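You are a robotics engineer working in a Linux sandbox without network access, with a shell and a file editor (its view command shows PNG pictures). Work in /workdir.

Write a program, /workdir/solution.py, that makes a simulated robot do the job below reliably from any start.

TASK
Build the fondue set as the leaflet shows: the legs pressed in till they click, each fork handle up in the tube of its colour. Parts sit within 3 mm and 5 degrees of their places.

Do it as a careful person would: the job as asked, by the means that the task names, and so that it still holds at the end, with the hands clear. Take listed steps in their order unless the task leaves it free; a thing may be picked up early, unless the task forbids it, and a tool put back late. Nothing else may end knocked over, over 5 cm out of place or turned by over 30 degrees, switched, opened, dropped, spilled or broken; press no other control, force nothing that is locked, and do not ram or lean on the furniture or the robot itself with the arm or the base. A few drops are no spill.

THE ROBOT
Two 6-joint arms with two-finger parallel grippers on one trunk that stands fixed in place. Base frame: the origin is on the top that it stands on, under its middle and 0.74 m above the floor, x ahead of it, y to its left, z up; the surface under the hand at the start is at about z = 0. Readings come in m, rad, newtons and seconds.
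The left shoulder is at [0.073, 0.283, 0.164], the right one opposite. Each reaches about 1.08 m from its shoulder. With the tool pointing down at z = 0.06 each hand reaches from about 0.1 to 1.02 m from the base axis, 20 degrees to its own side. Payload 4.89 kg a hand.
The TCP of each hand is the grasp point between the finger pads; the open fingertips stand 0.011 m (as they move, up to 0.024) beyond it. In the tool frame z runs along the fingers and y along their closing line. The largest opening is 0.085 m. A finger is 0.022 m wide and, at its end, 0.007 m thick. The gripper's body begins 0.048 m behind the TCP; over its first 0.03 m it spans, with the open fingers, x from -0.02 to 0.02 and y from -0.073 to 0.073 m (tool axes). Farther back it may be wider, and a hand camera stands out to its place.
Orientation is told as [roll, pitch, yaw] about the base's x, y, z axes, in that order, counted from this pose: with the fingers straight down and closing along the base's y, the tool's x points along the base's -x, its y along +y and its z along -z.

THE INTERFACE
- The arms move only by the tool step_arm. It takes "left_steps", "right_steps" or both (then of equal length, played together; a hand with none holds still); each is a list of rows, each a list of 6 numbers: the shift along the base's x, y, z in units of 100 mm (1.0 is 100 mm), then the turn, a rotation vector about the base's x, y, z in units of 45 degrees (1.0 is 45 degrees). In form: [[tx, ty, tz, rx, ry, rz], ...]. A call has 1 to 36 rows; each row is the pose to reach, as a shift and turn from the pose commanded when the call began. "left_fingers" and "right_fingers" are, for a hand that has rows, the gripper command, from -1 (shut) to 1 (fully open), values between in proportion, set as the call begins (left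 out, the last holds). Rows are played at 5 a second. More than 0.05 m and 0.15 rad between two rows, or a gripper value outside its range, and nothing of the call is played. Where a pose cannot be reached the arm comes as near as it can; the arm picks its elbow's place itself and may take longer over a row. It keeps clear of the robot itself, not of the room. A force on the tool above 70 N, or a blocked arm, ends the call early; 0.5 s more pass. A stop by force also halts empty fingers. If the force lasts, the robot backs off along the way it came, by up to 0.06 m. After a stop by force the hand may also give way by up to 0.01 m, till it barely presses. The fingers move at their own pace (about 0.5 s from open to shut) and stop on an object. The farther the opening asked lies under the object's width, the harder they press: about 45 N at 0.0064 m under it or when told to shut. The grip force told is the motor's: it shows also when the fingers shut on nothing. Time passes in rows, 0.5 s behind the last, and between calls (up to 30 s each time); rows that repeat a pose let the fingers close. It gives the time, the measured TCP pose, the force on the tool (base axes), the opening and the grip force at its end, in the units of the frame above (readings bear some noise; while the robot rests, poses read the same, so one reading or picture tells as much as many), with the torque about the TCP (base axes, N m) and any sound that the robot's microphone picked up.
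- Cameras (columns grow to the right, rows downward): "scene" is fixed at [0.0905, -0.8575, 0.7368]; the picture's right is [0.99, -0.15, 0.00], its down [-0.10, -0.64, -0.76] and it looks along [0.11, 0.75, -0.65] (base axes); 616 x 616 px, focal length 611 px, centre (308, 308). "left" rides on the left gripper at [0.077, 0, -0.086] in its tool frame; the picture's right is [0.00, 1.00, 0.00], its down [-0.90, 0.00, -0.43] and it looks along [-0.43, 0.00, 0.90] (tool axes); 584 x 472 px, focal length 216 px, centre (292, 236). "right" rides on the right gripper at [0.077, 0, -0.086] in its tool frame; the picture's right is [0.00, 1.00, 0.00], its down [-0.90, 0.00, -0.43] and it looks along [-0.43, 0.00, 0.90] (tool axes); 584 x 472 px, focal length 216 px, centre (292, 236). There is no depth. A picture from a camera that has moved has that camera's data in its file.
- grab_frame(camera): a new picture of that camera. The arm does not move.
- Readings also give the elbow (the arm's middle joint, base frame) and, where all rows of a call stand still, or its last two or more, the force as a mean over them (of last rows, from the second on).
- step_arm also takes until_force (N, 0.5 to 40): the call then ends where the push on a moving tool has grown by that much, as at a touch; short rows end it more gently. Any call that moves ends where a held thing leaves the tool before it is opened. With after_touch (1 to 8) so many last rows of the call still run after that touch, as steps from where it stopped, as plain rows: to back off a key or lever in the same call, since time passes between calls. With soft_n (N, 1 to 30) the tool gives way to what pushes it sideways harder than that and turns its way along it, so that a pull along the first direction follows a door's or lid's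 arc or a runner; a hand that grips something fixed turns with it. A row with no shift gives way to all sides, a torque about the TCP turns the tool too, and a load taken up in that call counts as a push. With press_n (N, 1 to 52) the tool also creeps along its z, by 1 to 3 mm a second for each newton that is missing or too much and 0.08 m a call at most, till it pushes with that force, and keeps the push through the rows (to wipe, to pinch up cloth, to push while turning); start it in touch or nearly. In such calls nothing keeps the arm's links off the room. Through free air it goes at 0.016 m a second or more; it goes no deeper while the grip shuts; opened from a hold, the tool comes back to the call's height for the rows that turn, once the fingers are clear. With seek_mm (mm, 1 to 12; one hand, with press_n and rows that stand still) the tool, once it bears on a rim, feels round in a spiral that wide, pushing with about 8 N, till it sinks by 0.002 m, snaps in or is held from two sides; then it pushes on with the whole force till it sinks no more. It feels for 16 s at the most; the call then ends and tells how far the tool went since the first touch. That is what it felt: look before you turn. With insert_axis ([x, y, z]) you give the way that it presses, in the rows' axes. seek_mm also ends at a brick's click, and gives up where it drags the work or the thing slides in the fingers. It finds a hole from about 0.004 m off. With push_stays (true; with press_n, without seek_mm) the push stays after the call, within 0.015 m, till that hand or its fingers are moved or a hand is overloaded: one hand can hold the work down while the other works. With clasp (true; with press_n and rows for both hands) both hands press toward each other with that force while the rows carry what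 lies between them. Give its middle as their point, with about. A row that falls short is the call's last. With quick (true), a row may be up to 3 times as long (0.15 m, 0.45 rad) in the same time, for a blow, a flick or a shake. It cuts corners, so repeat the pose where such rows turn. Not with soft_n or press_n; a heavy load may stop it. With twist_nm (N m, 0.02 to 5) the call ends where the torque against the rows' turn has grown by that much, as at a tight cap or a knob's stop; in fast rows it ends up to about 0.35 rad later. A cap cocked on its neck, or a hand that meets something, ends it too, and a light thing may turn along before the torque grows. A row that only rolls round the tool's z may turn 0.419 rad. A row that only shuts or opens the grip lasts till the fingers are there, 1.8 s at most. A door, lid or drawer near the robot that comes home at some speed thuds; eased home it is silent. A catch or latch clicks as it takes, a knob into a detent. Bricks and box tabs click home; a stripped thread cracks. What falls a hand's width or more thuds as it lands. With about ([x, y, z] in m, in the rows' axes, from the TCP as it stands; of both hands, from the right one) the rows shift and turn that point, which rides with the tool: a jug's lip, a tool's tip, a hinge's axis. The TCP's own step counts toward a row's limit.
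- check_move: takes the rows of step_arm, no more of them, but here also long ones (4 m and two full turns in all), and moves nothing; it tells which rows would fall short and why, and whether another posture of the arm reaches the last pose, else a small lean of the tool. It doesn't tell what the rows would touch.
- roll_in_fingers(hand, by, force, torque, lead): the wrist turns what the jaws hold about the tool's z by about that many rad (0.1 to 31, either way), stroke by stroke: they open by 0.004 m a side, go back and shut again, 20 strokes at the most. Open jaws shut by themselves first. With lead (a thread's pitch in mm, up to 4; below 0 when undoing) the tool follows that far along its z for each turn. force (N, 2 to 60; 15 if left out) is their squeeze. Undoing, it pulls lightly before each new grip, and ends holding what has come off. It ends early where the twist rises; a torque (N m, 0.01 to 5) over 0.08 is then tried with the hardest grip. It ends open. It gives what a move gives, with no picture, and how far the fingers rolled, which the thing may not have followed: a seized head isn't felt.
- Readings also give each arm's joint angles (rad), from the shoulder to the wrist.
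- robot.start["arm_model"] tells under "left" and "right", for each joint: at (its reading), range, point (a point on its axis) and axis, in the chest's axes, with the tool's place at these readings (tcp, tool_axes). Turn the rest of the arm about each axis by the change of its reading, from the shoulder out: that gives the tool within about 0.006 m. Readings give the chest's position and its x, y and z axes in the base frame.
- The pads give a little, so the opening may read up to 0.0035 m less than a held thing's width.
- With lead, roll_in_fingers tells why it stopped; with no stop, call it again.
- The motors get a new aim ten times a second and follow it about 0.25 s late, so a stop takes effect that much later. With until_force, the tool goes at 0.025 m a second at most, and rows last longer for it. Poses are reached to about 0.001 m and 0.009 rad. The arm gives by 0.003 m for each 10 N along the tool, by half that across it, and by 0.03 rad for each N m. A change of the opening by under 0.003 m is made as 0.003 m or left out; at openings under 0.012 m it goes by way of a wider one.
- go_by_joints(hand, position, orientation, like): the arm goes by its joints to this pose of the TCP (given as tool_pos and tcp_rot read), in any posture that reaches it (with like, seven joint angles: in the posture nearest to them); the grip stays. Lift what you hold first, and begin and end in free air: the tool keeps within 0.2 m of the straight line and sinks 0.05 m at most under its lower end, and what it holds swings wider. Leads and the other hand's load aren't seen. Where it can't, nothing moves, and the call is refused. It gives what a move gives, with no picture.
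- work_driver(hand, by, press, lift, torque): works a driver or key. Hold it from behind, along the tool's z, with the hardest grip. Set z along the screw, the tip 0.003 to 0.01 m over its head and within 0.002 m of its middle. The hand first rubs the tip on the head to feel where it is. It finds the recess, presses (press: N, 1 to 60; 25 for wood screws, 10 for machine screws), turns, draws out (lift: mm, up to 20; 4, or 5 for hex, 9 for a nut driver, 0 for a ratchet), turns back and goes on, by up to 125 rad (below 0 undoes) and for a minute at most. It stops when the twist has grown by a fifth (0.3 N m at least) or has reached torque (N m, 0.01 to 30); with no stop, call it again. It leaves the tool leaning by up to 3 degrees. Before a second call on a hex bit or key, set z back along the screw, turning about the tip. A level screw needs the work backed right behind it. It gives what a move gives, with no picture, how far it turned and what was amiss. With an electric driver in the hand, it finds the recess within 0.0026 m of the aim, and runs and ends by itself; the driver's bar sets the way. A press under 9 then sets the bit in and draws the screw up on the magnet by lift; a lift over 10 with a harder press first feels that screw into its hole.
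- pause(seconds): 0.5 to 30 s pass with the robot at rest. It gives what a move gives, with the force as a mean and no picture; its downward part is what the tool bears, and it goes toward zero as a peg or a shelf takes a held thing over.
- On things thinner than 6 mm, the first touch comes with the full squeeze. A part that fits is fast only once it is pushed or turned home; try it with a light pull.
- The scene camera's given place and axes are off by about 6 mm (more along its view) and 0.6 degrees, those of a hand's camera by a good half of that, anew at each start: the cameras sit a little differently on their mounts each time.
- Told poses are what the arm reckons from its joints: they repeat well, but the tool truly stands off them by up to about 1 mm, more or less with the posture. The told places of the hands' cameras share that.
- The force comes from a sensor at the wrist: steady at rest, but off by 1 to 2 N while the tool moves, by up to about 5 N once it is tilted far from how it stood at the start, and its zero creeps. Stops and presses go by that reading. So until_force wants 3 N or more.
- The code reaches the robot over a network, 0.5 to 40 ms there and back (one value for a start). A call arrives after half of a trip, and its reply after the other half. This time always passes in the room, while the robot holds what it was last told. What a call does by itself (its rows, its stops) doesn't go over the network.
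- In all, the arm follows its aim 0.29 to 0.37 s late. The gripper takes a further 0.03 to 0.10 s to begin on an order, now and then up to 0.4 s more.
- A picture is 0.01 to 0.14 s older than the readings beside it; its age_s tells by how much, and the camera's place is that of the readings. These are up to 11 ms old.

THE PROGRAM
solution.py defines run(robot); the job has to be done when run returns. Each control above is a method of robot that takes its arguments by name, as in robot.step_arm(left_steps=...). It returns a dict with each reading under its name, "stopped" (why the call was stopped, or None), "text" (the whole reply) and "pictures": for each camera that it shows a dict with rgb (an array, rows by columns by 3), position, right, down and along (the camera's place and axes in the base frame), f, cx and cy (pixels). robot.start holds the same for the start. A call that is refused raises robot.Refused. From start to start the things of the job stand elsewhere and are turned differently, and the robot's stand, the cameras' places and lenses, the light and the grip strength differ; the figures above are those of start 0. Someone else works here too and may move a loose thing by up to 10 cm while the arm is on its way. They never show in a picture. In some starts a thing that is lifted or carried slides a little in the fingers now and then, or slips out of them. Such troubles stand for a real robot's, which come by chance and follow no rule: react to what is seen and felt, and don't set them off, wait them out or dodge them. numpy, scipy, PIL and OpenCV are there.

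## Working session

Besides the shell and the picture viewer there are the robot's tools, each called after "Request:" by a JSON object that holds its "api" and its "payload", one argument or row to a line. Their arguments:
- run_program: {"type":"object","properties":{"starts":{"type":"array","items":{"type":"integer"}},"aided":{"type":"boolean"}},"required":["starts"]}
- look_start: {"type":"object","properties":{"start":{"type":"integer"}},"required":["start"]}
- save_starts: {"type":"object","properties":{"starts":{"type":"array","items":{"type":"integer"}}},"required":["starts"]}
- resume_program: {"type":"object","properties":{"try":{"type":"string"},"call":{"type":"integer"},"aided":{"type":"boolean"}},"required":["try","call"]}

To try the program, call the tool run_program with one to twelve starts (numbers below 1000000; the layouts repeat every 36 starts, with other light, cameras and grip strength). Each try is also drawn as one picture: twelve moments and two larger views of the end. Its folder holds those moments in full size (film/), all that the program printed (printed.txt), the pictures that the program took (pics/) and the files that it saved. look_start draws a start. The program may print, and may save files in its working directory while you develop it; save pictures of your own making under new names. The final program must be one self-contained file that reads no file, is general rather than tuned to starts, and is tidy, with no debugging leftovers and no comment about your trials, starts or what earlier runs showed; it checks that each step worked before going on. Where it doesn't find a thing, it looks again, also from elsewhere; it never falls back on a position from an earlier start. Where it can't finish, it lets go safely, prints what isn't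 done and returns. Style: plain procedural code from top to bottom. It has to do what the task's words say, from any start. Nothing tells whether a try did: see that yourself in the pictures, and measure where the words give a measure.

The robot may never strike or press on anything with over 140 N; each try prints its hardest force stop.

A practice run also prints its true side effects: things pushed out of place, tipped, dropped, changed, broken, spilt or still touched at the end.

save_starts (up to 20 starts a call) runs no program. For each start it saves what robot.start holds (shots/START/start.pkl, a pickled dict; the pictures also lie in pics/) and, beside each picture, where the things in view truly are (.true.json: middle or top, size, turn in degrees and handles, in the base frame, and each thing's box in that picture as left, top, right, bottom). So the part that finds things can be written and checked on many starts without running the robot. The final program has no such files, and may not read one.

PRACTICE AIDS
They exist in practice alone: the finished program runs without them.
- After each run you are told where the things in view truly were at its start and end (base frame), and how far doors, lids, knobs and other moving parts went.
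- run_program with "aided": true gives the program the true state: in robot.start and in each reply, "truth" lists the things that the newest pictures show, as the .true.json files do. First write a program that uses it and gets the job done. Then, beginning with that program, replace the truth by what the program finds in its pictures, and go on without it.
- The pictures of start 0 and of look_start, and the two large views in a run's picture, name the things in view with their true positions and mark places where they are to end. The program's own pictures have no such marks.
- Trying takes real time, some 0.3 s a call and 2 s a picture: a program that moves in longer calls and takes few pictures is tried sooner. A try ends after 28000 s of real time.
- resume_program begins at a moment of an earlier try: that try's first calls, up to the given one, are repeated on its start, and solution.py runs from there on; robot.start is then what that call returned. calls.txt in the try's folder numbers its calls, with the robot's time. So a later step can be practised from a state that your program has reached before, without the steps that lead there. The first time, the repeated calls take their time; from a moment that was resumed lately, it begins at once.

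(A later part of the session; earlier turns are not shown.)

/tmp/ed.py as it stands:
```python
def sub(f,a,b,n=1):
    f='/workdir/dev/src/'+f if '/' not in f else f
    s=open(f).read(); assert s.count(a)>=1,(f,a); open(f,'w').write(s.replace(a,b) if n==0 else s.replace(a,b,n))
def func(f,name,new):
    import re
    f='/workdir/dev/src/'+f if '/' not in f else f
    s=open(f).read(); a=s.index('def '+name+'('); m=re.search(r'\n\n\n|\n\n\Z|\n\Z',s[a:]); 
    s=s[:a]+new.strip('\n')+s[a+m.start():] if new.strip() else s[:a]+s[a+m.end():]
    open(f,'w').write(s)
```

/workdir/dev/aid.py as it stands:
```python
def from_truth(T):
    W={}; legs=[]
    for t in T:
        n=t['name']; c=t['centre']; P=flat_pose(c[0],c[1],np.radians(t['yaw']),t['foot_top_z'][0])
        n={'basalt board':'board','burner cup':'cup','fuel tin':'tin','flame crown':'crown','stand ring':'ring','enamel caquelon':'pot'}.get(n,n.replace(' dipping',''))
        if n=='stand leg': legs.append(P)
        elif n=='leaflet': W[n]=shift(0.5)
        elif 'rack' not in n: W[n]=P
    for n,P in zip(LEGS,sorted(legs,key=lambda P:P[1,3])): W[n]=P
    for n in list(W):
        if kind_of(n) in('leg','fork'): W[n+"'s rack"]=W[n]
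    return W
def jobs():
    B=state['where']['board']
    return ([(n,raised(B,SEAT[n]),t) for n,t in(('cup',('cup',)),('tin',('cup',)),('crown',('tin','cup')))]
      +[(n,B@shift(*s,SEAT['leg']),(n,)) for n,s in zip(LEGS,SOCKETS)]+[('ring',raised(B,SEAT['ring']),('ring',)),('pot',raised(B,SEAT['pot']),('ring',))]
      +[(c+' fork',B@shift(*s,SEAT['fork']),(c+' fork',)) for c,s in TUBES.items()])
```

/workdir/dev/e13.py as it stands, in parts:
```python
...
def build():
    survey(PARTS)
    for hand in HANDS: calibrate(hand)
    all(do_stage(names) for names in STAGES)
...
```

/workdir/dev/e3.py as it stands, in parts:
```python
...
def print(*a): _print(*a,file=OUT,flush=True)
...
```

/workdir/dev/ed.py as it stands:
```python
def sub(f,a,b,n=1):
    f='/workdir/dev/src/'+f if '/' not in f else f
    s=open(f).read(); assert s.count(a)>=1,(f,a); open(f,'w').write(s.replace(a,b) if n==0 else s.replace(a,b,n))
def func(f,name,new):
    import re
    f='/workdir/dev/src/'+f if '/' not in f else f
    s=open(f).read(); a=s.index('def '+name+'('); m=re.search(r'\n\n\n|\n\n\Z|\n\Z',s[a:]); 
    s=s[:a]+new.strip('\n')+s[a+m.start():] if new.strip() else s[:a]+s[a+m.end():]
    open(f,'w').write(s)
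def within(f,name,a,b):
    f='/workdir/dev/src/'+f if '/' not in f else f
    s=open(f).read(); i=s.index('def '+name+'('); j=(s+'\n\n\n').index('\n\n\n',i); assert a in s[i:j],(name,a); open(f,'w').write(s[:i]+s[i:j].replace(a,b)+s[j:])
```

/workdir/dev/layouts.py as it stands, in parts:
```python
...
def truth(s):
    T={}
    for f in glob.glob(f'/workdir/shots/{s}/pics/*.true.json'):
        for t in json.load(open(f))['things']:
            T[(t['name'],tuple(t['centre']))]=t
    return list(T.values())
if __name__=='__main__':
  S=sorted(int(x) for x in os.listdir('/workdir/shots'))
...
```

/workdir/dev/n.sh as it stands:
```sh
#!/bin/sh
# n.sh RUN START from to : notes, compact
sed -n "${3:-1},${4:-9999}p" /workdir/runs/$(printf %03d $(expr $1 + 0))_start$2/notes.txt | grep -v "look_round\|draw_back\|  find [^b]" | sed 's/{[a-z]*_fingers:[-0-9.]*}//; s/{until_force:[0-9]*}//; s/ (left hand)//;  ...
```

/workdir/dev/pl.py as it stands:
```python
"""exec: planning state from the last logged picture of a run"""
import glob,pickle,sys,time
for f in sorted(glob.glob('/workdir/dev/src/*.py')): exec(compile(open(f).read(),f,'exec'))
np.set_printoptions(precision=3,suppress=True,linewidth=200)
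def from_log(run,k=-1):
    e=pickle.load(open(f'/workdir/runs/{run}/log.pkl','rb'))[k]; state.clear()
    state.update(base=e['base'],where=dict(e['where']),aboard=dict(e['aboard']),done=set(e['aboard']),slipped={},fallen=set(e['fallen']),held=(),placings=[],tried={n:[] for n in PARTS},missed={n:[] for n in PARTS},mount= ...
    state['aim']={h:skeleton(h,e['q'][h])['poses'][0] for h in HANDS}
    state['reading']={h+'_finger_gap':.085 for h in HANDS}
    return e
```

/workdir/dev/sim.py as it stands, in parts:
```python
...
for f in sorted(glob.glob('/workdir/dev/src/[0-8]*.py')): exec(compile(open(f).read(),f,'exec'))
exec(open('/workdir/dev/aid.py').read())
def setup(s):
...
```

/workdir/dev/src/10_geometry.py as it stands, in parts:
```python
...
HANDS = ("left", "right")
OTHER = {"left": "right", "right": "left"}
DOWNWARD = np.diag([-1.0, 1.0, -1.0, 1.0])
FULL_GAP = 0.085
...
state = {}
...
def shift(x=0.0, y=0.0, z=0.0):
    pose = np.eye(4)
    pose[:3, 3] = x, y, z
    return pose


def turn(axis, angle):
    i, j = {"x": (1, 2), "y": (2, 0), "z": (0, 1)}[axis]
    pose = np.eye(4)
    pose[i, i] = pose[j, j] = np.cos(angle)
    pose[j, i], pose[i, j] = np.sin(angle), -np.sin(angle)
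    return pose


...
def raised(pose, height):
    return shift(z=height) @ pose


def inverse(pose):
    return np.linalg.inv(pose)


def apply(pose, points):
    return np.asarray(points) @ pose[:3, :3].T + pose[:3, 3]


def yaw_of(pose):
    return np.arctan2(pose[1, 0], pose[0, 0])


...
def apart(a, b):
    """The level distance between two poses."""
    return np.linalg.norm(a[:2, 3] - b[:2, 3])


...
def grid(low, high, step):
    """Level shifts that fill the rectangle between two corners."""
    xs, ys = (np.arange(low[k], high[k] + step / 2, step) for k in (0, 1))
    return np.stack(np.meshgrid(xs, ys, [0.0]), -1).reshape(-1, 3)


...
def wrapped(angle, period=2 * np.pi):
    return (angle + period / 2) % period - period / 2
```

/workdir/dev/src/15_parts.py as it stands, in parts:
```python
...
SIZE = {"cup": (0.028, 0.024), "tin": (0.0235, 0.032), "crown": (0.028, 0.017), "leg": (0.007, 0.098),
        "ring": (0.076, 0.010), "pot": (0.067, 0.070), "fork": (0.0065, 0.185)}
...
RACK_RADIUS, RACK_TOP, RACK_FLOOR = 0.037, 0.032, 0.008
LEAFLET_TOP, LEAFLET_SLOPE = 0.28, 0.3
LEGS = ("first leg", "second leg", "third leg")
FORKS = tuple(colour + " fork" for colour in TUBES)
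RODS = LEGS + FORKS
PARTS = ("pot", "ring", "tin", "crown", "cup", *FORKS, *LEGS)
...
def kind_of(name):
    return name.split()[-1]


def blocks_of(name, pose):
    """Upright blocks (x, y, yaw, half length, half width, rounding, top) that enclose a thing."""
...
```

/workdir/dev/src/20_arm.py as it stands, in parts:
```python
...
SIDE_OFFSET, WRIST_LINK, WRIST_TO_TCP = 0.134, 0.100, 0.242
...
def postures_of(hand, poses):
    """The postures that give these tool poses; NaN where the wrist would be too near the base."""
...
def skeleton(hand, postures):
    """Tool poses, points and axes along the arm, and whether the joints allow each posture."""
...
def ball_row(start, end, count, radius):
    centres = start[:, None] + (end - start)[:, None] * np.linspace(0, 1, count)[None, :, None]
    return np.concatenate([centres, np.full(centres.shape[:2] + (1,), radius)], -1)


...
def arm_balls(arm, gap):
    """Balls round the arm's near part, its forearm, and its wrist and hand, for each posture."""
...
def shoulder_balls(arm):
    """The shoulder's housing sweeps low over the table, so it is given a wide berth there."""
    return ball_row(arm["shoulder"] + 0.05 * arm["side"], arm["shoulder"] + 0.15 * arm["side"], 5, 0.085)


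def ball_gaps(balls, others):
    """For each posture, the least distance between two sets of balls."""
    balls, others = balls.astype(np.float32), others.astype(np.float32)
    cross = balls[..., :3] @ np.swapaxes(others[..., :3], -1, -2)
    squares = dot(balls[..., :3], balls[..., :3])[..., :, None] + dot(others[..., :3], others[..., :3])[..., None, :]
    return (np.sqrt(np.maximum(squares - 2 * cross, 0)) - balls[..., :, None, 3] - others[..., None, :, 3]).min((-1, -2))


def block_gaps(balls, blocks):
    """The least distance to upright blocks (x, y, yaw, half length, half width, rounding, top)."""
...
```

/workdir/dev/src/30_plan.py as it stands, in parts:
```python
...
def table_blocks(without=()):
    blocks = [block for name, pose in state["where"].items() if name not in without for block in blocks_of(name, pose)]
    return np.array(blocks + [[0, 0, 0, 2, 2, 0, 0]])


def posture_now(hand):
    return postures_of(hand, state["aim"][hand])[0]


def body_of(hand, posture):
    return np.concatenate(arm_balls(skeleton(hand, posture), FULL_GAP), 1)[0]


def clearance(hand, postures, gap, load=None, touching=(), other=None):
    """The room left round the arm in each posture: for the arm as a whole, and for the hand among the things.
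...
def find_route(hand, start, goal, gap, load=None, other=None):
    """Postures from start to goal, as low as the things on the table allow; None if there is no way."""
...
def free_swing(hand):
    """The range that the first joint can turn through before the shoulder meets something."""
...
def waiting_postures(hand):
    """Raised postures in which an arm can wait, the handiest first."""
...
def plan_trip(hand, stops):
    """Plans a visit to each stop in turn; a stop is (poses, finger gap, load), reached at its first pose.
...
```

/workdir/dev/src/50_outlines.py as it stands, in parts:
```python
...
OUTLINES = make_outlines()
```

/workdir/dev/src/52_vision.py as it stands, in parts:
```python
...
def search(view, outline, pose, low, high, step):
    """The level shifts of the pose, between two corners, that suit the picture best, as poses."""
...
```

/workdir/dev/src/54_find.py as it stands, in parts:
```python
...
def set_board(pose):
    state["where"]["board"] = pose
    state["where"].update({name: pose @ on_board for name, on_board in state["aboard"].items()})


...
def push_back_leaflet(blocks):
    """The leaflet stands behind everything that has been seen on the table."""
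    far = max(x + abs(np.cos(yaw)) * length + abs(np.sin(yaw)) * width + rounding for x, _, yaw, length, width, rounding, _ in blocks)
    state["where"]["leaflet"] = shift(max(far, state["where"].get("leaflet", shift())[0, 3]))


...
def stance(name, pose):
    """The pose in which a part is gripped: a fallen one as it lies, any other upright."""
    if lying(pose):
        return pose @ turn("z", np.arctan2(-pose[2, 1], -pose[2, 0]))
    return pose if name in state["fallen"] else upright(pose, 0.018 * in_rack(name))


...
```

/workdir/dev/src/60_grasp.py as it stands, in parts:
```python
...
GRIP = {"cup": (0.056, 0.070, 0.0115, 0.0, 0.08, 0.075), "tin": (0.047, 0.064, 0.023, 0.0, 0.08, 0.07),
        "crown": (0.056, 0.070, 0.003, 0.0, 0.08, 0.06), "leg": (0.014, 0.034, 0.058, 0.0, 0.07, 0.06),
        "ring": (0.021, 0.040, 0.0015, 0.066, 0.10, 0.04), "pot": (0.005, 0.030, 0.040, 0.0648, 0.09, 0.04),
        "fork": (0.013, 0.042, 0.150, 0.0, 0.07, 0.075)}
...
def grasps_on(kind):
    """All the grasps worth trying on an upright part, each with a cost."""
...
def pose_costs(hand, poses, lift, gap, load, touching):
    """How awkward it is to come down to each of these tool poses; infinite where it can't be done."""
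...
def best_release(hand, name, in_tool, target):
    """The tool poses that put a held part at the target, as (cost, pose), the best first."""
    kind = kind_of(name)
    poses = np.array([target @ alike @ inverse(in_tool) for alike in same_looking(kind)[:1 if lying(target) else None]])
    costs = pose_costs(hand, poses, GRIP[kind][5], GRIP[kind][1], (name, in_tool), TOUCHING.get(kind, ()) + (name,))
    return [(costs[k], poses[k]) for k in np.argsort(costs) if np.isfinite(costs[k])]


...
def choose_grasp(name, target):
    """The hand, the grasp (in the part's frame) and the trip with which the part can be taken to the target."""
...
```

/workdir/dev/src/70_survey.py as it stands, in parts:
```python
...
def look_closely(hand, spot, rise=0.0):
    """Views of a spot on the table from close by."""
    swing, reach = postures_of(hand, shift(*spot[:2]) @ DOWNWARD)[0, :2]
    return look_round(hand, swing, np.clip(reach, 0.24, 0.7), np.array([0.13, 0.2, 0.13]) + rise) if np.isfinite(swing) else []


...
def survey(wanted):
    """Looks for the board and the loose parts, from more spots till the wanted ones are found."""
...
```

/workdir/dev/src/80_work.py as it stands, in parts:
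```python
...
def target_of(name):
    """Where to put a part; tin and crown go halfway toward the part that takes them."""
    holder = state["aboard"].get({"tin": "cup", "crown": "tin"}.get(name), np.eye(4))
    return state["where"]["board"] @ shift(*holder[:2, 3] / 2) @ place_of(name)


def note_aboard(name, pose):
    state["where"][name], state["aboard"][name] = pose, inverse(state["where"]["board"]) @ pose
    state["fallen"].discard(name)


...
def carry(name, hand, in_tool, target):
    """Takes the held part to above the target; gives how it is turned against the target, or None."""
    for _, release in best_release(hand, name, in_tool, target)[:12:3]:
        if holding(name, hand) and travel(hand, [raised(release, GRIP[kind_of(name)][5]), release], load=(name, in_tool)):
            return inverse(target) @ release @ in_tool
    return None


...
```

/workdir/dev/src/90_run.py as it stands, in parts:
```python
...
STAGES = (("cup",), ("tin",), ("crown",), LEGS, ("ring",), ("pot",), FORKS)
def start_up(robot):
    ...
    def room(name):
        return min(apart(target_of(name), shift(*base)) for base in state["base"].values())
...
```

```bash
cd /workdir; W=150 sh dev/n.sh 23 73 251 300 | grep -v "^#.*\(carry\|take_trip\|attempt\)" | cut -c1-150; sed -n 528,538p runs/023_start73/notes.txt | cut -c1-250;  OPENBLAS_NUM_THREADS=1 python3 - <<'E'
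exec(open('/workdir/dev/pl.py').read())
for run in ('023_start73',):
    e=from_log(run); print(run,{h:(posture_now(h),np.array(free_swing(h))) for h in HANDS})
    for name in ('red fork',):
        where=stance(name,state['where'][name]); G=grasps_on('fork'); picks=np.array([where@g for g,_ in G])
        for h in HANDS:
            c=pose_costs(h,picks,.07,.034,None,(name,)); P=postures_of(h,picks); r,a=clearance(h,P,.034,None,(name,))
            print(name,where[:2,3],h,'finite',np.isfinite(c).sum(),'room max',r.max().round(3), 'releases',[len(best_release(h,name,inverse(G[k][0]),target_of(name))) for k in range(0,len(G),24)])
            if np.isfinite(c).any():
                k=c.argmin(); pick=picks[k]; print('   route',find_route(h,posture_now(h),postures_of(h,raised(pick,.07))[0],FULL_GAP) is not None, 'trip',plan_trip(h,[([raised(pick,.07),pick],FULL_GAP,None)]) is not None)
E
```

```text
>>> install [pot left <32.4 56.1 62.0 y150.0 l156.0> None]
locate pot v54 score 0.76 <391.1 -520.2 0.0 y-0.8 l0.0> ERR -0.9 -0.2 -0.0 yaw 1.2
#183 grip:1357 l t=350.1 p=[0.424 -0.4645 0.1418] F=[0.9 -0.3 0.3] g=0.0299  
#184 grip:1358 l t=354.4 p=[0.4239 -0.4649 0.0619] F=[0.7 -0.8 0.3] g=0.0299  
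locate pot v55 score 0.54 <391.0 -520.4 0.0 y-1.5 l0.0> ERR -1.0 -0.4 -0.0 yaw 0.5
#186 grip:1368 l t=356.4 p=[0.4238 -0.4649 0.0622] F=[-0.1 0.4 1.3] g=0.0054  
locate pot v56 score 0.59 <392.8 -522.1 0.0 y-1.5 l0.0> ERR -1.2 -2.1 0.0 yaw -1.5
grip [pot left <32.4 56.1 62.0 y150.0 l156.0> v54] -> <22.8 -64.7 58.3 y148.4 l156.1>  
#188 lift_out:1390 l t=358.6 p=[0.4239 -0.4646 0.1521] F=[0.4 -0.3 -2.6] g=0.0054  
lift_out [pot left] -> True  
held_pose pot v57 score -0.11 -> 0.71 SLID [0.659 -0.879 -1.545] <124.5 -193.5 140.4 y-87.0 l0.9> ERR -1.9 -0.0 -0.6 yaw -1.0 tilt 1
board v57 True score 0.39 share 0.27 ERR -1.3 0.1 -0.3 yaw 0.1
#192 put:1446 l t=366.4 p=[0.1817 -0.2181 0.1812] F=[0.1 1.1 -1.8] g=0.0054  
held_pose pot v58 score 0.71 -> 0.71  <122.4 -191.7 118.3 y-87.0 l0.3> ERR -2.6 0.1 -0.7 yaw -1.0 tilt 1
board v58 True score 0.39 share 0.28 ERR -1.2 0.2 -0.3 yaw 0.1
#194 put:1446 l t=367.7 p=[0.1821 -0.2172 0.1804] F=[0.0 1.0 -1.6] g=0.0054  
#195 lower:1416 l t=370.5 p=[0.1824 -0.2178 0.1643] F=[0.0 1.2 -0.5] g=0.0054  ['stopped in row 11
lower [pot left <182.2 -217.8 165.0 y64.2 l156.3>] -> True  
put [pot left <22.8 -64.7 58.3 y148.4 l156.1>] -> True  
#196 let_go:1323 l t=372.2 p=[0.1824 -0.2178 0.1643] F=[0.0 0.9 1.1] g=0.0299  
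#197 rise:1319 l t=373.9 p=[0.1824 -0.2178 0.2337] F=[-0.1 1.2 0.6] g=0.0299  
board v59 True score 0.32 share 0.27 ERR -1.3 0.2 -0.3 yaw 0.1
locate pot v59 score 0.55 <124.4 -191.7 102.0 y96.1 l0.0> ERR -0.6 -0.7 -0.0 yaw 2.1
check_place [pot v59] -> False  
<<< install  -> False  (1.3s)
>>> install [pot left <32.4 56.1 64.1 y-30.0 l180.0> None]
board v60 True score 0.37 share 0.32 ERR -0.6 0.3 -0.3 yaw 0.1
locate pot v60 score 0.90 <124.8 -191.2 102.0 y93.5 l0.0> ERR -0.2 -0.2 -0.0 yaw -0.5
check_place [pot v60] -> True  
<<< install  -> True  
>>> install [blue fork left <0.0 0.0 173.7 y135.0 l168.0> None]
locate blue fork v61 score 0.75 <203.0 283.2 8.0 y0.0 l0.0> ERR -1.0 0.2 -0.5
#203 grip:1357 l t=381.7 p=[0.2027 0.2837 0.2414] F=[0.5 -0.2 0.5] g=0.0425  
#204 grip:1358 l t=385.1 p=[0.2031 0.2835 0.1814] F=[0.4 0.2 0.6] g=0.0425  
locate blue fork v62 score 0.79 <203.0 283.4 8.0 y0.0 l0.0> ERR -1.0 0.4 -0.5
#206 grip:1368 l t=387.2 p=[0.2031 0.2833 0.1816] F=[0.4 0.2 1.2] g=0.0129  
#208 grip:1379 l t=388.6 p=[0.2031 0.2833 0.1816] F=[0.4 0.3 0.9] g=0.0129  
grip [blue fork left <0.0 0.0 173.7 y135.0 l168.0> v61] -> <-35.8 -0.0 169.9 y134.4 l168.1>  
#209 lift_out:1386 l t=390.8 p=[0.2035 0.2833 0.2121] F=[0.7 -0.2 -0.6] g=0.0129  
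#210 lift_out:1390 l t=392.3 p=[0.2033 0.2832 0.2522] F=[0.8 0.4 -0.5] g=0.0129  
lift_out [blue fork left] -> True  
held_pose blue fork v65 score 0.42 -> 0.42  <188.9 -83.2 90.6 y-11.8 l0.3> ERR -0.6 0.9 0.1
board v65 True score 0.35 share 0.25 ERR 0.5 0.1 -0.3 yaw 0.1
#214 put:1446 l t=397.1 p=[0.1906 -0.083 0.2496] F=[0.2 0.3 0.3] g=0.0129  
held_pose blue fork v66 score 0.52 -> 0.52  <190.5 -83.4 76.0 y-12.1 l0.2> ERR -0.5 0.9 0.5
  board v117 True score 0.19 share 0.19 ERR -1.4 0.3 -0.3 yaw 0.1 tilt 0
  locate green fork v117 score 0.68 <56.4 -300.4 16.0 y93.1 l0.8> ERR -0.5 -0.6 -0.5 tilt 1
  check_place [green fork v117] -> True  
<<< install  -> True  (1.4s)
>>> survey [[red fork green fork blue fork yellow fork]]
   #362 draw_back:1256 l t=620.3 p=[0.2031, 0.1241, 0.36] F=[1.3, -0.1, 0.4] g=0.0847 {left_fingers:1} 
   #363 draw_back:1256 r t=625.0 p=[0.3144, -0.6297, 0.3893] F=[1.1, 0.4, -0.5] g=0.0853 {right_fingers:1} ['the right upper arm leant on something, up to 78 N', 'hardest press of base, trunk or arm so far: 78 N', 'stops so far: 1', 'stopped in row 2
   #364 look_round:1222 l t=628.8 p=[0.203, 0.1237, 0.3598] F=[0.4, -0.4, 0.5] g=0.0847 {left_fingers:1} ['the right upper arm leant on something, up to 22 N', 'hardest press of base, trunk or arm so far: 78 N', 'stops so far: 1']
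   #366 look_round:1222 l t=633.1 p=[0.2026, 0.124, 0.3601] F=[1.4, -0.2, 0.7] g=0.0847 {left_fingers:1} ['the right upper arm leant on something, up to 14 N', 'hardest press of base, trunk or arm so far: 78 N', 'stops so far: 1']
   #368 look_round:1222 l t=637.3 p=[0.2025, 0.124, 0.3598] F=[0.7, 0.2, 0.5] g=0.0847 {left_fingers:1} ['the right upper arm leant on something, up to 13 N', 'hardest press of base, trunk or arm so far: 78 N', 'stops so far: 1']
   #370 look_round:1222 r t=641.5 p=[0.315, -0.627, 0.3603] F=[1.0, 0.7, 0.5] g=0.0847 {right_fingers:1} ['the right upper arm leant on something, up to 59 N', 'hardest press of base, trunk or arm so far: 78 N', 'stops so far: 1']
023_start73 {'left': (array([ 0.699,  0.3  ,  0.36 , -0.   ,  1.57 , -2.   ]), array([-2.85,  2.85])), 'right': (array([-1.103,  0.3  ,  0.36 , -0.001,  1.57 , -2.001]), array([-2.85, -1.08]))}
red fork [0.304 0.26 ] left finite 148 room max 0.077 releases [22, 22, 22, 22, 19, 15, 14]
   route True trip True
red fork [0.304 0.26 ] right finite 0 room max 0.019 releases [0, 0, 0, 0, 0, 0, 0]
```

```bash
cd /workdir; ls runs/023_start73 | grep -v "^v"; ls runs/023_start73/film; grep -c leant runs/02[23]*/notes.txt | tr '\n' ' '; sed -n 534p runs/023_start73/notes.txt | cut -c240-500; grep -n "leant" runs/023_start73/notes.txt | cut -c1-150 | tail -9; grep -n " r t=" runs/023_start73/notes.txt | cut -c1-110 | sed -n '/t=[2-6][0-9][0-9]\./p' | tail -16 | head -6
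```

```text
calls.txt
film
film.png
log.pkl
notes.txt
pics
printed.txt
solution.py
00_0s.png
01_50s.png
02_82s.png
03_112s.png
04_144s.png
05_186s.png
06_234s.png
07_294s.png
08_368s.png
09_456s.png
10_564s.png
11_675s.png
runs/022_start48/notes.txt:0 runs/022_start49/notes.txt:0 runs/022_start50/notes.txt:0 runs/022_start51/notes.txt:0 runs/022_start52/notes.txt:0 runs/022_start53/notes.txt:0 runs/023_start54/notes.txt:0 runs/023_start55/notes.txt:0 runs/023_start72/notes.txt:0 runs/023_start73/notes.txt:8 runs/023_start74/notes.txt:0 runs/023_start75/notes.txt:0 runs/023_start78/notes.txt:0 runs/023_start79/notes.txt:0 runs/023_start80/notes.txt:0 runs/023_start81/notes.txt:0 runs/023_start82/notes.txt:0 runs/023_start83/notes.txt:0 ed in row 21 (right hand): the arm was blocked (upper arm on something outside); the commanded pose is now the measured one']
534:   #363 draw_back:1256 r t=625.0 p=[0.3144, -0.6297, 0.3893] F=[1.1, 0.4, -0.5] g=0.0853 {right_fingers:1} ['the right upper arm leant on somethin
535:   #364 look_round:1222 l t=628.8 p=[0.203, 0.1237, 0.3598] F=[0.4, -0.4, 0.5] g=0.0847 {left_fingers:1} ['the right upper arm leant on something,
536:   #366 look_round:1222 l t=633.1 p=[0.2026, 0.124, 0.3601] F=[1.4, -0.2, 0.7] g=0.0847 {left_fingers:1} ['the right upper arm leant on something,
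537:   #368 look_round:1222 l t=637.3 p=[0.2025, 0.124, 0.3598] F=[0.7, 0.2, 0.5] g=0.0847 {left_fingers:1} ['the right upper arm leant on something, 
538:   #370 look_round:1222 r t=641.5 p=[0.315, -0.627, 0.3603] F=[1.0, 0.7, 0.5] g=0.0847 {right_fingers:1} ['the right upper arm leant on something,
539:   #372 look_round:1222 r t=645.7 p=[0.3147, -0.6269, 0.3605] F=[0.6, 0.4, -0.3] g=0.0853 {right_fingers:1} ['the right upper arm leant on somethi
540:   #374 look_round:1222 r t=649.9 p=[0.3152, -0.6272, 0.3602] F=[0.5, 0.1, -0.2] g=0.0853 {right_fingers:1} ['the right upper arm leant on somethi
553:   #388 look_round:1222 r t=671.8 p=[0.3151, -0.627, 0.3598] F=[0.8, 0.4, -0.4] g=0.0853 {right_fingers:1} ['the right upper arm leant on somethin
150:   #107 rise:1319 r t=221.7 p=[0.1535, -0.1327, 0.1367] F=[-2.7, -3.6, 17.6] g=0.0  
152:   #108 let_go:1323 r t=224.2 p=[0.1534, -0.1328, 0.1372] F=[0.2, 0.6, 0.4] g=0.034 {right_fingers:-0.2} 
153:   #109 rise:1319 r t=225.8 p=[0.1534, -0.1327, 0.2004] F=[-0.1, -0.4, -0.2] g=0.034  
155:   #110 attempt:1551 r t=230.0 p=[0.3746, -0.5677, 0.3601] F=[0.4, 0.0, -0.2] g=0.034  
156:   #111 attempt:1551 r t=234.1 p=[-0.0043, -0.7988, 0.3601] F=[0.6, -0.3, -0.1] g=0.034  
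189:   #137 attempt:1551 r t=275.4 p=[-0.1849, -0.7161, 0.36] F=[0.5, -0.8, 0.1] g=0.034  
```

```bash
cd /workdir; python3 - <<'E'
import cv2,numpy as np
a=cv2.imread('runs/023_start73/film/11_675s.png'); b=cv2.imread('runs/023_start73/film/10_564s.png'); print(a.shape)
cv2.imwrite('/tmp/f.jpg',np.hstack([a,b]),[1,88])
E
grep -n " r t=" runs/023_start73/notes.txt | cut -c1-80 | sed -n '/t=[2-6][0-9][0-9]\./p' | tail -11 | head -3
```

```text
(400, 640, 3)
189:   #137 attempt:1551 r t=275.4 p=[-0.1849, -0.7161, 0.36] F=[0.5, -0.8, 0.1]
502:   #340 attempt:1551 r t=576.7 p=[-0.063, -0.6459, 0.4994] F=[0.6, 0.2, -0.3
534:   #363 draw_back:1256 r t=625.0 p=[0.3144, -0.6297, 0.3893] F=[1.1, 0.4, -0
```

View /tmp/f.jpg

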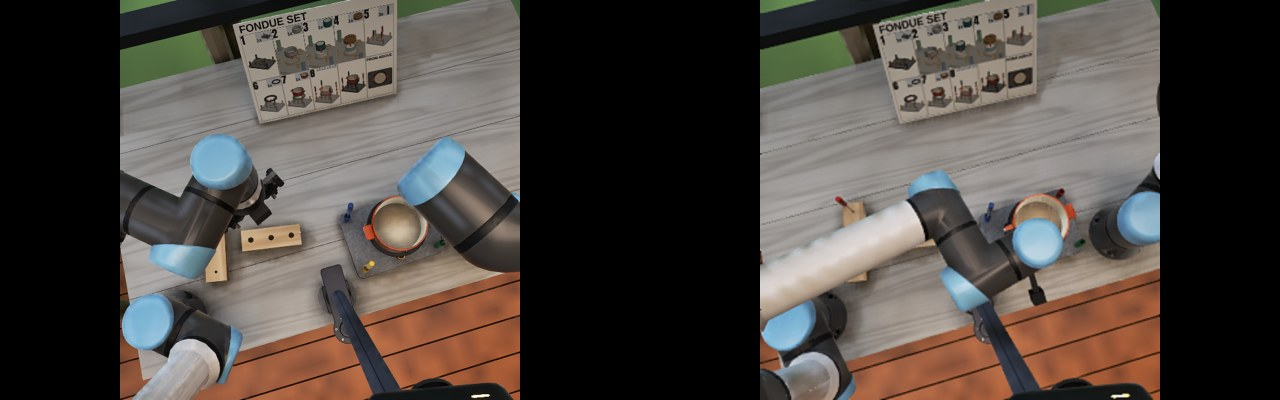

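```bash
cd /workdir; OPENBLAS_NUM_THREADS=1 python3 - <<'E'
exec(open('/workdir/dev/pl.py').read())
e=from_log('023_start73',117); print({h:(posture_now(h),np.array(free_swing(h))) for h in HANDS})
_pt=plan_trip
def plan_trip(hand,stops):
    other,start=OTHER[hand],posture_now(hand); routes=[]; sw=[]
    for poses,gap,load in stops:
        work=postures_of(hand,poses); r=find_route(hand,routes[-1][-1] if routes else start,work[0],gap,load)
        if r is None: print('no route',len(routes),work[0]); return None
        routes.append(r); arm=skeleton(hand,np.concatenate([r[2::2],work])); b=arm_balls(arm,gap); sw.append(np.concatenate(b,1).reshape(-1,4))
    W=waiting_postures(other); W=W[clearance(other,W,FULL_GAP)[0]>0]
    for s in sw:
        R=np.array([ball_gaps(body_of(other,p)[5:],s) for p in W]); print('  best',R.max().round(3),W[R.argmax()],end='')
    print(' | start',start[:3],'goal',work[0])
    return _pt(hand,stops)
print(choose_grasp('red fork',target_of('red fork')) is not None)
E
```

```text
{'left': (array([ 1.378,  0.658,  0.26 , -0.202,  1.542, -0.131]), array([-2.85,  2.85])), 'right': (array([-2.616,  0.22 ,  0.5  , -0.001,  1.572, -0.031]), array([-2.85, -1.08]))}
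  best 0.051 [-2.618  0.36   0.36   0.     1.571 -0.031]  best -0.031 [-2.618  0.36   0.36   0.     1.571 -0.031] | start [1.378 0.658 0.26 ] goal [ 1.19   0.713  0.265 -0.     1.571 -0.064]
  best 0.051 [-2.618  0.36   0.36   0.     1.571 -0.031]  best -0.031 [-2.618  0.36   0.36   0.     1.571 -0.031] | start [1.378 0.658 0.26 ] goal [ 1.19   0.713  0.265 -0.     1.571 -0.064]
  best 0.051 [-2.618  0.36   0.36   0.     1.571 -0.031]  best -0.031 [-2.618  0.36   0.36   0.     1.571 -0.031] | start [1.378 0.658 0.26 ] goal [ 1.19   0.713  0.265 -0.     1.571 -0.064]
  best 0.051 [-2.618  0.36   0.36   0.     1.571 -0.031]  best -0.031 [-2.618  0.36   0.36   0.     1.571 -0.031] | start [1.378 0.658 0.26 ] goal [ 1.19   0.713  0.265 -0.     1.571 -0.064]
  best 0.051 [-2.618  0.36   0.36   0.     1.571 -0.031]  best -0.031 [-2.618  0.36   0.36   0.     1.571 -0.031] | start [1.378 0.658 0.26 ] goal [ 1.19   0.713  0.265 -0.     1.571 -0.064]
  best 0.051 [-2.618  0.36   0.36   0.     1.571 -0.031]  best -0.031 [-2.618  0.36   0.36   0.     1.571 -0.031] | start [1.378 0.658 0.26 ] goal [ 1.19   0.713  0.265 -0.     1.571 -0.064]
False
```

```bash
cd /workdir; cat > dev/sim2.py <<'E'
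"""sim2.py FROM TO: the whole program's planning on true (seed<20) and perturbed layouts, with a kinematic stand-in robot"""
import sys,glob,pickle,time
sys.path.insert(0,'/workdir/dev')
from layouts import truth
for f in sorted(glob.glob('/workdir/dev/src/*.py')): exec(compile(open(f).read(),f,'exec'))
exec(open('/workdir/dev/aid.py').read())
np.set_printoptions(precision=3,suppress=True,linewidth=200)
GROUPS=[('board',),('cup',),('tin',),('crown',),('pot',),('ring',),LEGS,FORKS]
def pts(W,g):
    out=[]
    for n in g:
        if n=='board': out+=[[*p,0] for p in apply(W[n],grid((-.125,-.092),(.125,.092),.023))]
        else: out+=[[*W[n][:2,3],0,RACK_RADIUS*.8 if n in RODS else SIZE[n][0]]]+([[*p,.018] for p in apply(W[n],[[.075,0,0],[-.075,0,0]])] if n=='pot' else [])
    return np.array(out)
def layout(seed):
    s=seed%20; W=from_truth(truth(s)); W={n:P for n,P in W.items() if 'rack' not in n and n!='leaflet'}; rng=np.random.default_rng(seed)
    if any(n not in W for g in GROUPS for n in g):
        W0=from_truth(truth((s+1)%20)); W.update({n:W0[n] for g in GROUPS for n in g if n not in W and n not in LEGS})
        if 'third leg' not in W: W['third leg']=shift(*(W['second leg'][:3,3]-W['first leg'][:3,3]))@W['second leg']
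    robot=np.array([[.06,.42,0,.095],[.06,-.42,0,.095],[0,0,0,.075]])
    for _ in range(3*(seed>=20)):
        for g in GROUPS:
            for _ in range(30):
                c=np.mean([W[n][:3,3] for n in g],0)*[1,1,0]
                yaw=rng.normal(0,.12)+(rng.integers(4)*np.pi/2 if len(g)==1 else 0)
                M=shift(*(c+[*rng.normal(0,.025,2),0]))@turn('z',yaw)@shift(*-c); V=dict(W,**{n:M@W[n] for n in g}); p=pts(V,g)
                if ball_gaps(p,np.concatenate([pts(V,h) for h in GROUPS if h!=g]))>.025 and ball_gaps(p,robot)>0 and (p[:,0]+p[:,3]).max()<.535 and (p[:,0]-p[:,3]).min()>.02 and abs(p[:,1]).max()<.66: W=V; break
    return W
class R: pass
def play(hand,poses,gap=None,**o):
    state['aim'][hand]=poses[-1]; state['calls']+=1
    if gap is not None: state['reading'][hand+'_finger_gap']=gap
    return True
def look(hand): return state['aim'][hand]
def find_things(views):
    LOG.append('S'); W=state['where']; taken=[]
    for n,P in TRUE.items():
        if n not in W:
            W[n]=shift(*RNG.normal(0,.002,2))@P
            if n in RODS: W[n+"'s rack"]=W[n]
        taken+=blocks_of(n,P)
    push_back_leaflet(taken); return []
def fit(views,o,P,*a,**k): return P
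def rating(views,o,P,*a,**k): return .6 if sum(apart(v,P)<.3 for v in views)>=2 else LOG.append('nocal') or 0.
def without_parts(v,*a,**k): return v
def install(name,hand,grasp,stopover):
    k=kind_of(name); W=state['where']; pick=stance(name,W[name])@grasp; tl=round(np.degrees(np.arccos(-grasp[2,2]).clip(0)))
    if name in state['aboard']: COUNT[name]+=1; return name not in FORKS or COUNT[name]>1
    LOG.append(f"{name[:3]}:{hand[0]}{tl or ''}"+('>stop' if stopover is not None else '')+('(uncal)' if hand not in state.get('calibrated',HANDS) else ''))
    state['tried'][name].append((hand,state['aim'][hand])); state['held']=(name,); state['reading'][hand+'_finger_gap']=GRIP[k][0]
    target=target_of(name) if stopover is None else stopover; spin=carry(name,hand,inverse(grasp),target); state['held']=()
    if spin is None: LOG.append('NOCARRY'); return False
    state['aim'][hand]=raised(target@spin@grasp,.07); W[name]=target
    if stopover is not None: return False
    note_aboard(name,target); state['tried'][name].clear(); return name not in FORKS
def sim(seed):
    global TRUE,LOG,RNG,COUNT
    TRUE=layout(seed); LOG=[]; RNG=np.random.default_rng(seed); COUNT={n:0 for n in PARTS}
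    r=R(); r.start=pickle.load(open(f'/workdir/shots/{seed%20}/start.pkl','rb')); start_up(r); state['calls']=0
    g=min(block_gaps(shoulder_balls(skeleton(h,posture_now(h))),np.array([b for n,P in TRUE.items() for b in blocks_of(n,P)]))[0] for h in HANDS)
    if g<-.008 and seed>=20: return None
    t0=time.time(); build()
    return [n for n in PARTS if n not in state['aboard']],[n for n in PARTS if n not in state['done']],g,time.time()-t0
if __name__=='__main__':
    bad=0; N=0
    for seed in ([int(a) for a in sys.argv[2:]] if sys.argv[1]=='only' else range(int(sys.argv[1]),int(sys.argv[2]))):
        r=sim(seed)
        if r is None: continue
        N+=1; bad+=bool(r[0])
        if r[1] or sys.argv[1]=='only' or any('uncal' in l or 'NOC' in l for l in LOG): print(seed,'MISSING' if r[0] else 'unchecked' if r[1] else 'ok',len(r[0]),r[1][-1:],'g%.3f'%r[2],'B',TRUE['board'][:2,3],round(np.degrees(yaw_of(TRUE['board']))),' '.join(LOG).replace(' S S','SS')[-110:],flush=True)
    print('failed',bad,'of',N)
E
export OPENBLAS_NUM_THREADS=1; time (python3 dev/sim2.py 0 20 > /tmp/a.txt & python3 dev/sim2.py 20 45 > /tmp/b.txt; wait); cat /tmp/a.txt /tmp/b.txt
```

```text
17 MISSING 10 ['third leg'] g0.042 B [ 0.378 -0.033] 170 S cup:r tin:rSS
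failed 1 of 20
35 MISSING 5 ['yellow fork'] g0.062 B [ 0.378 -0.23 ] 179 S cup:r tin:r cro:l sec:l thi:l fir:l rin:lSS
42 MISSING 4 ['yellow fork'] g0.009 B [0.211 0.217] 91 S cup:r tin:l cro:l sec:l12 thi:l12 fir:l12 rin:l pot:lSS
failed 2 of 19
real	3m56.786s
user	5m11.192s
sys	0m20.900s
```

```bash
cd /workdir; python3 - <<'E'
exec(open('dev/ed.py').read())
func('20_arm.py','shoulder_balls','''
def shoulder_balls(arm):
    """The shoulder's housing and the root of the upper arm sweep low over the table, so they get a wide berth there."""
    shoulder, side = arm["shoulder"], arm["side"]
    return np.concatenate([ball_row(shoulder + 0.05 * side, shoulder + 0.15 * side, 5, 0.085),
                           ball_row(shoulder + 0.14 * side, 0.7 * shoulder + 0.3 * arm["elbow"] + 0.14 * side, 5, 0.087)[:, 1:]], 1)
''')
func('30_plan.py','free_swing','''
def free_swing(hand, margin=0.0):
    """The range that the first joint can turn through before the shoulder meets something, less a margin where there is room."""
    now = posture_now(hand)[0]
    if not state["where"]:
        return now - 0.002, now + 0.002
    swings = np.append(np.arange(-2.84, 2.85, 0.02), now)
    postures = np.array([[swing, 0.5, 0.4, 0, np.pi / 2, 0] for swing in swings])
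    gaps = block_gaps(shoulder_balls(skeleton(hand, postures)), table_blocks(state["held"]))
    blocked = swings[(gaps < min(0.002, gaps[-1] - 0.0002)) & (abs(swings - now) > 0.02)]
    low, high = max([-2.85, *blocked[blocked < now]]), min([2.85, *blocked[blocked > now]])
    margin = min(margin, (high - low) / 2)
    return low + margin, high - margin
''')
within('30_plan.py','waiting_postures','''    now, (low, high) = posture_now(hand), free_swing(hand)
    swings = np.unique(np.clip(np.radians(np.arange(-150, 151, 15)), low + 0.06, high - 0.06))''','''    now = posture_now(hand)
    swings = np.unique(np.clip(np.radians(np.arange(-150, 151, 15)), *free_swing(hand, 0.12)))''')
within('30_plan.py','waiting_postures','((0.36, 0.36), (0.22, 0.5), (0.2, 0.64))','((0.36, 0.36), (0.52, 0.42), (0.22, 0.5), (0.2, 0.64))')
within('70_survey.py','vantage','''    (low, high), now = free_swing(hand), posture_now(hand)[0]
    swing = np.clip(swing, min(low + 0.03, now), max(high - 0.03, now))
''','''    swing = np.clip(swing, *free_swing(hand, 0.15))
''')
func('70_survey.py','calibrate','''
def calibrate(hand):
    """Learns how the camera sits on the hand, from views of the board; tells whether that worked."""
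    board = state["where"]["board"]
    for rise in (0.0, 0.08):
        views = [without_parts(view) for view in look_closely(hand, board[:3, 3], rise)]
        if len(views) >= 2:
            pose = fit(views, OUTLINES["board"], board, [0.005, 0.005, 0, 0, 0, 0.03], reaches=(10, 8, 6, 4, 3, 2, 1.5, 1.5), mount_slack=0.003)
            if rating(views, "board", pose, np.zeros((1, 3))) > 0.4:
                set_board(pose)
                state["calibrated"].add(hand)
                return True
            state["mount"][hand] = np.eye(4)
    return False


def calibrate_hands():
    """Calibrates the cameras that still need it, as far as the arms can swing over the board."""
    for hand in HANDS:
        low, high = free_swing(hand)
        in_reach = low - 0.3 < postures_of(hand, state["where"]["board"] @ DOWNWARD)[0, 0] < high + 0.3
        if hand not in state["calibrated"] and in_reach and not calibrate(hand):
            survey(PARTS)
            calibrate(hand)
''')
within('90_run.py','build','''    for hand in HANDS:
        if not calibrate(hand):
            survey(PARTS)
            calibrate(hand)
''','')
within('90_run.py','do_stage','''    idle = 0
''','''    calibrate_hands()
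    idle = 0
''')
within('90_run.py','start_up','mount={hand: np.eye(4) for hand in HANDS},','mount={hand: np.eye(4) for hand in HANDS}, calibrated=set(),')
within('60_grasp.py','choose_grasp','''        costs += [extra for _, extra in grasps]''','''        costs += [extra + 5 * (hand not in state["calibrated"]) for _, extra in grasps]''')
E
sed -i 's/done=set(e\[.aboard.\]),/done=set(e["aboard"]),calibrated=set(HANDS),/' dev/pl.py
export OPENBLAS_NUM_THREADS=1; python3 - <<'E'
exec(open('/workdir/dev/pl.py').read())
for run,k,n in (('023_start55',-1,'first leg'),('023_start78',-1,'first leg'),('023_start73',117,'red fork')):
    e=from_log(run,k); print(run,{h:(posture_now(h)[0].round(2),np.array(free_swing(h))) for h in HANDS}, choose_grasp(n,target_of(n)) is not None)
E
(timeout 570 python3 dev/sim2.py 0 60 > /tmp/a.txt & timeout 570 python3 dev/sim2.py 60 130 > /tmp/b.txt; wait); cat /tmp/a.txt /tmp/b.txt
```

```text
023_start55 {'left': (np.float64(-0.36), array([-0.38,  2.85])), 'right': (np.float64(0.7), array([-2.85,  2.85]))} True
023_start78 {'left': (np.float64(-0.59), array([-0.62,  2.85])), 'right': (np.float64(0.7), array([-2.85,  2.85]))} True
023_start73 {'left': (np.float64(1.38), array([-2.85,  2.85])), 'right': (np.float64(-2.62), array([-2.85, -1.08]))} True
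17 MISSING 10 ['third leg'] g0.042 B [ 0.378 -0.033] 170 S cup:r tin:rSS
42 MISSING 4 ['yellow fork'] g0.009 B [0.211 0.217] 91 S cup:r tin:l cro:l sec:l12 thi:l12 fir:l12 rin:l pot:lSS
failed 2 of 52
108 MISSING 1 ['red fork'] g0.022 B [0.396 0.121] 5 S cup:l tin:r cro:l thi:r sec:r fir:r rin:r pot:r blu:r36 yel:r36 gre:r24SS
122 MISSING 4 ['yellow fork'] g0.024 B [0.269 0.231] 70 S cup:l tin:l cro:l12 sec:l24 thi:l24 fir:l36 rin:l pot:rSS
failed 2 of 61
```

```bash
cd /workdir; cat > dev/why.py <<'E'
import sys; A=sys.argv[1:]; __name__='x'; exec(open('/workdir/dev/sim2.py').read())
for seed in A:
    miss=sim(int(seed))[0]; stage=next((s for s in STAGES if any(n in miss for n in s)),())
    print(seed,'board',TRUE['board'][:2,3],{h:(round(posture_now(h)[0],2),np.array(free_swing(h))) for h in HANDS})
    for name in [n for n in stage if n in miss][:2]:
        k=kind_of(name); where=stance(name,state['where'][name]); G=grasps_on(k); picks=np.array([where@g for g,_ in G]); T=target_of(name)
        for h in HANDS:
            c=pose_costs(h,picks,GRIP[k][4],GRIP[k][1],None,(name,)); P=postures_of(h,picks); ok=clearance(h,P,GRIP[k][1],None,(name,))[0]>0
            n=len(G)//len({round(g[2,0],3) for g,_ in G})
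            print('  ',name,where[:2,3],'->',T[:2,3],h,'picks',np.isfinite(c).sum(),'/',ok.sum(),np.array([P[ok,0].min(),P[ok,0].max()]) if ok.any() else '','releases',[len(best_release(h,name,inverse(G[j][0]),T)) for j in range(0,len(G),n)],'swing',postures_of(h,T@DOWNWARD)[0,:2])
E
OPENBLAS_NUM_THREADS=1 python3 dev/why.py 42 108 122
```

```text
42 board [0.211 0.217] {'left': (np.float64(0.66), array([-0.06,  2.85])), 'right': (np.float64(-0.8), array([-2.85,  2.85]))}
   red fork [0.5   0.553] -> [0.287 0.112] left picks 0 / 0  releases [22, 22, 22, 22, 22, 23, 21] swing [0.579 0.359]
   red fork [0.5   0.553] -> [0.287 0.112] right picks 0 / 0  releases [22, 22, 22, 22, 22, 22, 22] swing [0.934 0.562]
   green fork [0.352 0.632] -> [0.143 0.108] left picks 0 / 6 [-1.495 -1.406] releases [22, 22, 22, 22, 22, 22, 20] swing [0.884 0.294]
   green fork [0.352 0.632] -> [0.143 0.108] right picks 0 / 0  releases [22, 22, 22, 22, 22, 18, 17] swing [1.162 0.517]
108 board [0.396 0.121] {'left': (np.float64(-3.67), array([-2.85,  2.85])), 'right': (np.float64(0.7), array([-2.85,  2.85]))}
   red fork [0.44  0.529] -> [0.304 0.04 ] left picks 152 / 152 [-1.054 -0.259] releases [23, 23, 21, 23, 21, 23, 20] swing [0.698 0.431]
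   red fork [0.44  0.529] -> [0.304 0.04 ] right picks 0 / 2 [1.021 1.063] releases [22, 22, 22, 22, 22, 22, 20] swing [0.823 0.503]
122 board [0.269 0.231] {'left': (np.float64(0.26), array([-0.42,  2.85])), 'right': (np.float64(-0.52), array([-2.85,  2.85]))}
   red fork [0.427 0.599] -> [0.298 0.107] left picks 0 / 0  releases [22, 23, 22, 23, 21, 23, 21] swing [0.573 0.37 ]
   red fork [0.427 0.599] -> [0.298 0.107] right picks 0 / 0  releases [22, 22, 22, 22, 22, 22, 21] swing [0.913 0.563]
   green fork [0.262 0.634] -> [0.162 0.156] left picks 0 / 75 [-2.026 -1.24 ] releases [22, 22, 22, 23, 21, 21, 18] swing [0.709 0.25 ]
   green fork [0.262 0.634] -> [0.162 0.156] right picks 0 / 0  releases [22, 22, 22, 22, 22, 19, 18] swing [1.164 0.569]
```

```bash
cd /workdir; python3 - <<'E'
exec(open('dev/ed.py').read())
within('20_arm.py','postures_of','swing = np.arctan2(wrist[:, 1], wrist[:, 0]) - np.arcsin(SIDE_OFFSET / radius)','swing = wrapped(np.arctan2(wrist[:, 1], wrist[:, 0]) - np.arcsin(SIDE_OFFSET / radius))')
import re,glob,numpy as np
for d in sorted(glob.glob('runs/02[23]_*')):
    L=open(d+'/notes.txt').read().split('\n'); out=[]
    for i,l in enumerate(L):
        if l.startswith('  held_pose pot') and L[i+3].startswith('   #') and 'lower' in L[i+3]:
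            e=re.search(r'ERR (\S+) (\S+) (\S+) yaw (\S+)',l); b=re.search(r'ERR (\S+) (\S+) \S+ yaw (\S+)',L[i+1]); s=re.search(r'-> (\S+)',l)[1]
            out.append('HELD(%s) err %.1f,%.1f,y%.1f'%(s,float(e[1])-float(b[1]),float(e[2])-float(b[2]),float(e[4])-float(b[3])))
        if l.startswith('  check_place [pot') and 'ERR' in L[i-1] and 'ERR' in L[i-2]:
            e=re.search(r'ERR (\S+) (\S+) (\S+) yaw (\S+)',L[i-1]); b=re.search(r'ERR (\S+) (\S+) \S+ yaw (\S+)',L[i-2])
            out.append('chk %s err %.1f,%.1f,y%.1f'%(l.split()[-1][0],float(e[1])-float(b[1]),float(e[2])-float(b[2]),float(e[4])-float(b[3])))
    print(d[-2:],' | '.join(out))
E
```

```text
48 HELD(0.59) err -0.3,-1.2,y-2.9 | chk T err 0.5,-0.2,y-1.1 | chk T err 0.3,-0.3,y-0.9
49 HELD(0.58) err -1.1,0.9,y0.8 | chk T err 0.1,-0.1,y0.3 | chk T err -0.4,0.0,y0.3 | chk T err -0.6,0.1,y0.2
50 HELD(0.43) err 0.5,-0.3,y-2.0 | chk T err -0.4,0.1,y0.0 | chk T err 0.0,-1.0,y-0.3
51 HELD(0.63) err 0.0,0.0,y-0.1 | chk T err 0.1,-0.1,y-0.4 | chk T err -0.4,-0.8,y-0.5
52 HELD(0.43) err -0.2,0.5,y1.2 | chk T err 0.0,0.6,y0.0 | chk T err 0.0,0.4,y0.1
53 HELD(0.56) err -0.7,0.9,y-0.2 | chk T err 0.0,1.1,y-0.1 | chk T err -0.4,0.2,y-1.0
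54 HELD(0.63) err -0.1,0.5,y-3.8 | chk F err -0.5,1.1,y0.5 | chk F err -0.9,0.7,y0.1 | HELD(0.54) err -0.9,0.9,y-0.1 | chk T err -0.7,1.2,y-0.4 | chk T err -0.3,-0.1,y-0.3 | chk T err -0.1,0.2,y-0.3
55 
72 HELD(0.44) err -1.0,0.6,y-1.9 | chk T err -1.2,0.9,y-0.2 | chk T err -1.4,1.6,y0.1
73 HELD(0.71) err -1.4,-0.1,y-1.1 | chk F err 0.7,-0.9,y2.0 | chk T err 0.4,-0.5,y-0.6
74 HELD(0.57) err 0.0,-1.0,y0.1 | chk T err 0.1,-0.2,y0.1 | chk T err -0.1,-0.2,y0.2
75 HELD(0.56) err -0.3,-0.3,y-3.4 | chk F err 0.1,-0.2,y-0.1 | chk F err 0.3,-0.1,y0.8 | HELD(0.54) err 0.3,-0.7,y0.1 | chk T err -0.1,0.5,y0.0 | chk T err -0.5,-0.3,y-0.2
78 
79 HELD(0.55) err 0.9,-0.5,y-4.0 | chk F err 0.9,1.0,y-0.1 | chk F err 0.3,1.3,y0.9 | HELD(0.54) err 0.0,1.4,y-0.1 | chk T err 0.1,1.5,y0.6 | chk T err 0.3,0.9,y0.0
80 HELD(0.54) err -0.7,0.4,y-1.2 | chk T err 0.1,0.2,y-0.6 | chk T err -0.4,-0.1,y0.0
81 HELD(0.64) err 0.0,-0.1,y-1.3 | chk T err -0.2,-1.0,y1.3 | chk T err -0.3,-1.0,y1.4 | chk T err 0.0,-1.0,y0.4
82 HELD(0.58) err -1.3,0.9,y-2.9 | chk F err -0.8,0.9,y-0.1 | chk T err -0.6,0.6,y-0.2 | chk T err -0.7,0.7,y-0.3
83 HELD(0.66) err -0.4,0.7,y1.0 | chk T err 0.5,0.2,y0.8 | chk T err 0.0,0.2,y0.9
```

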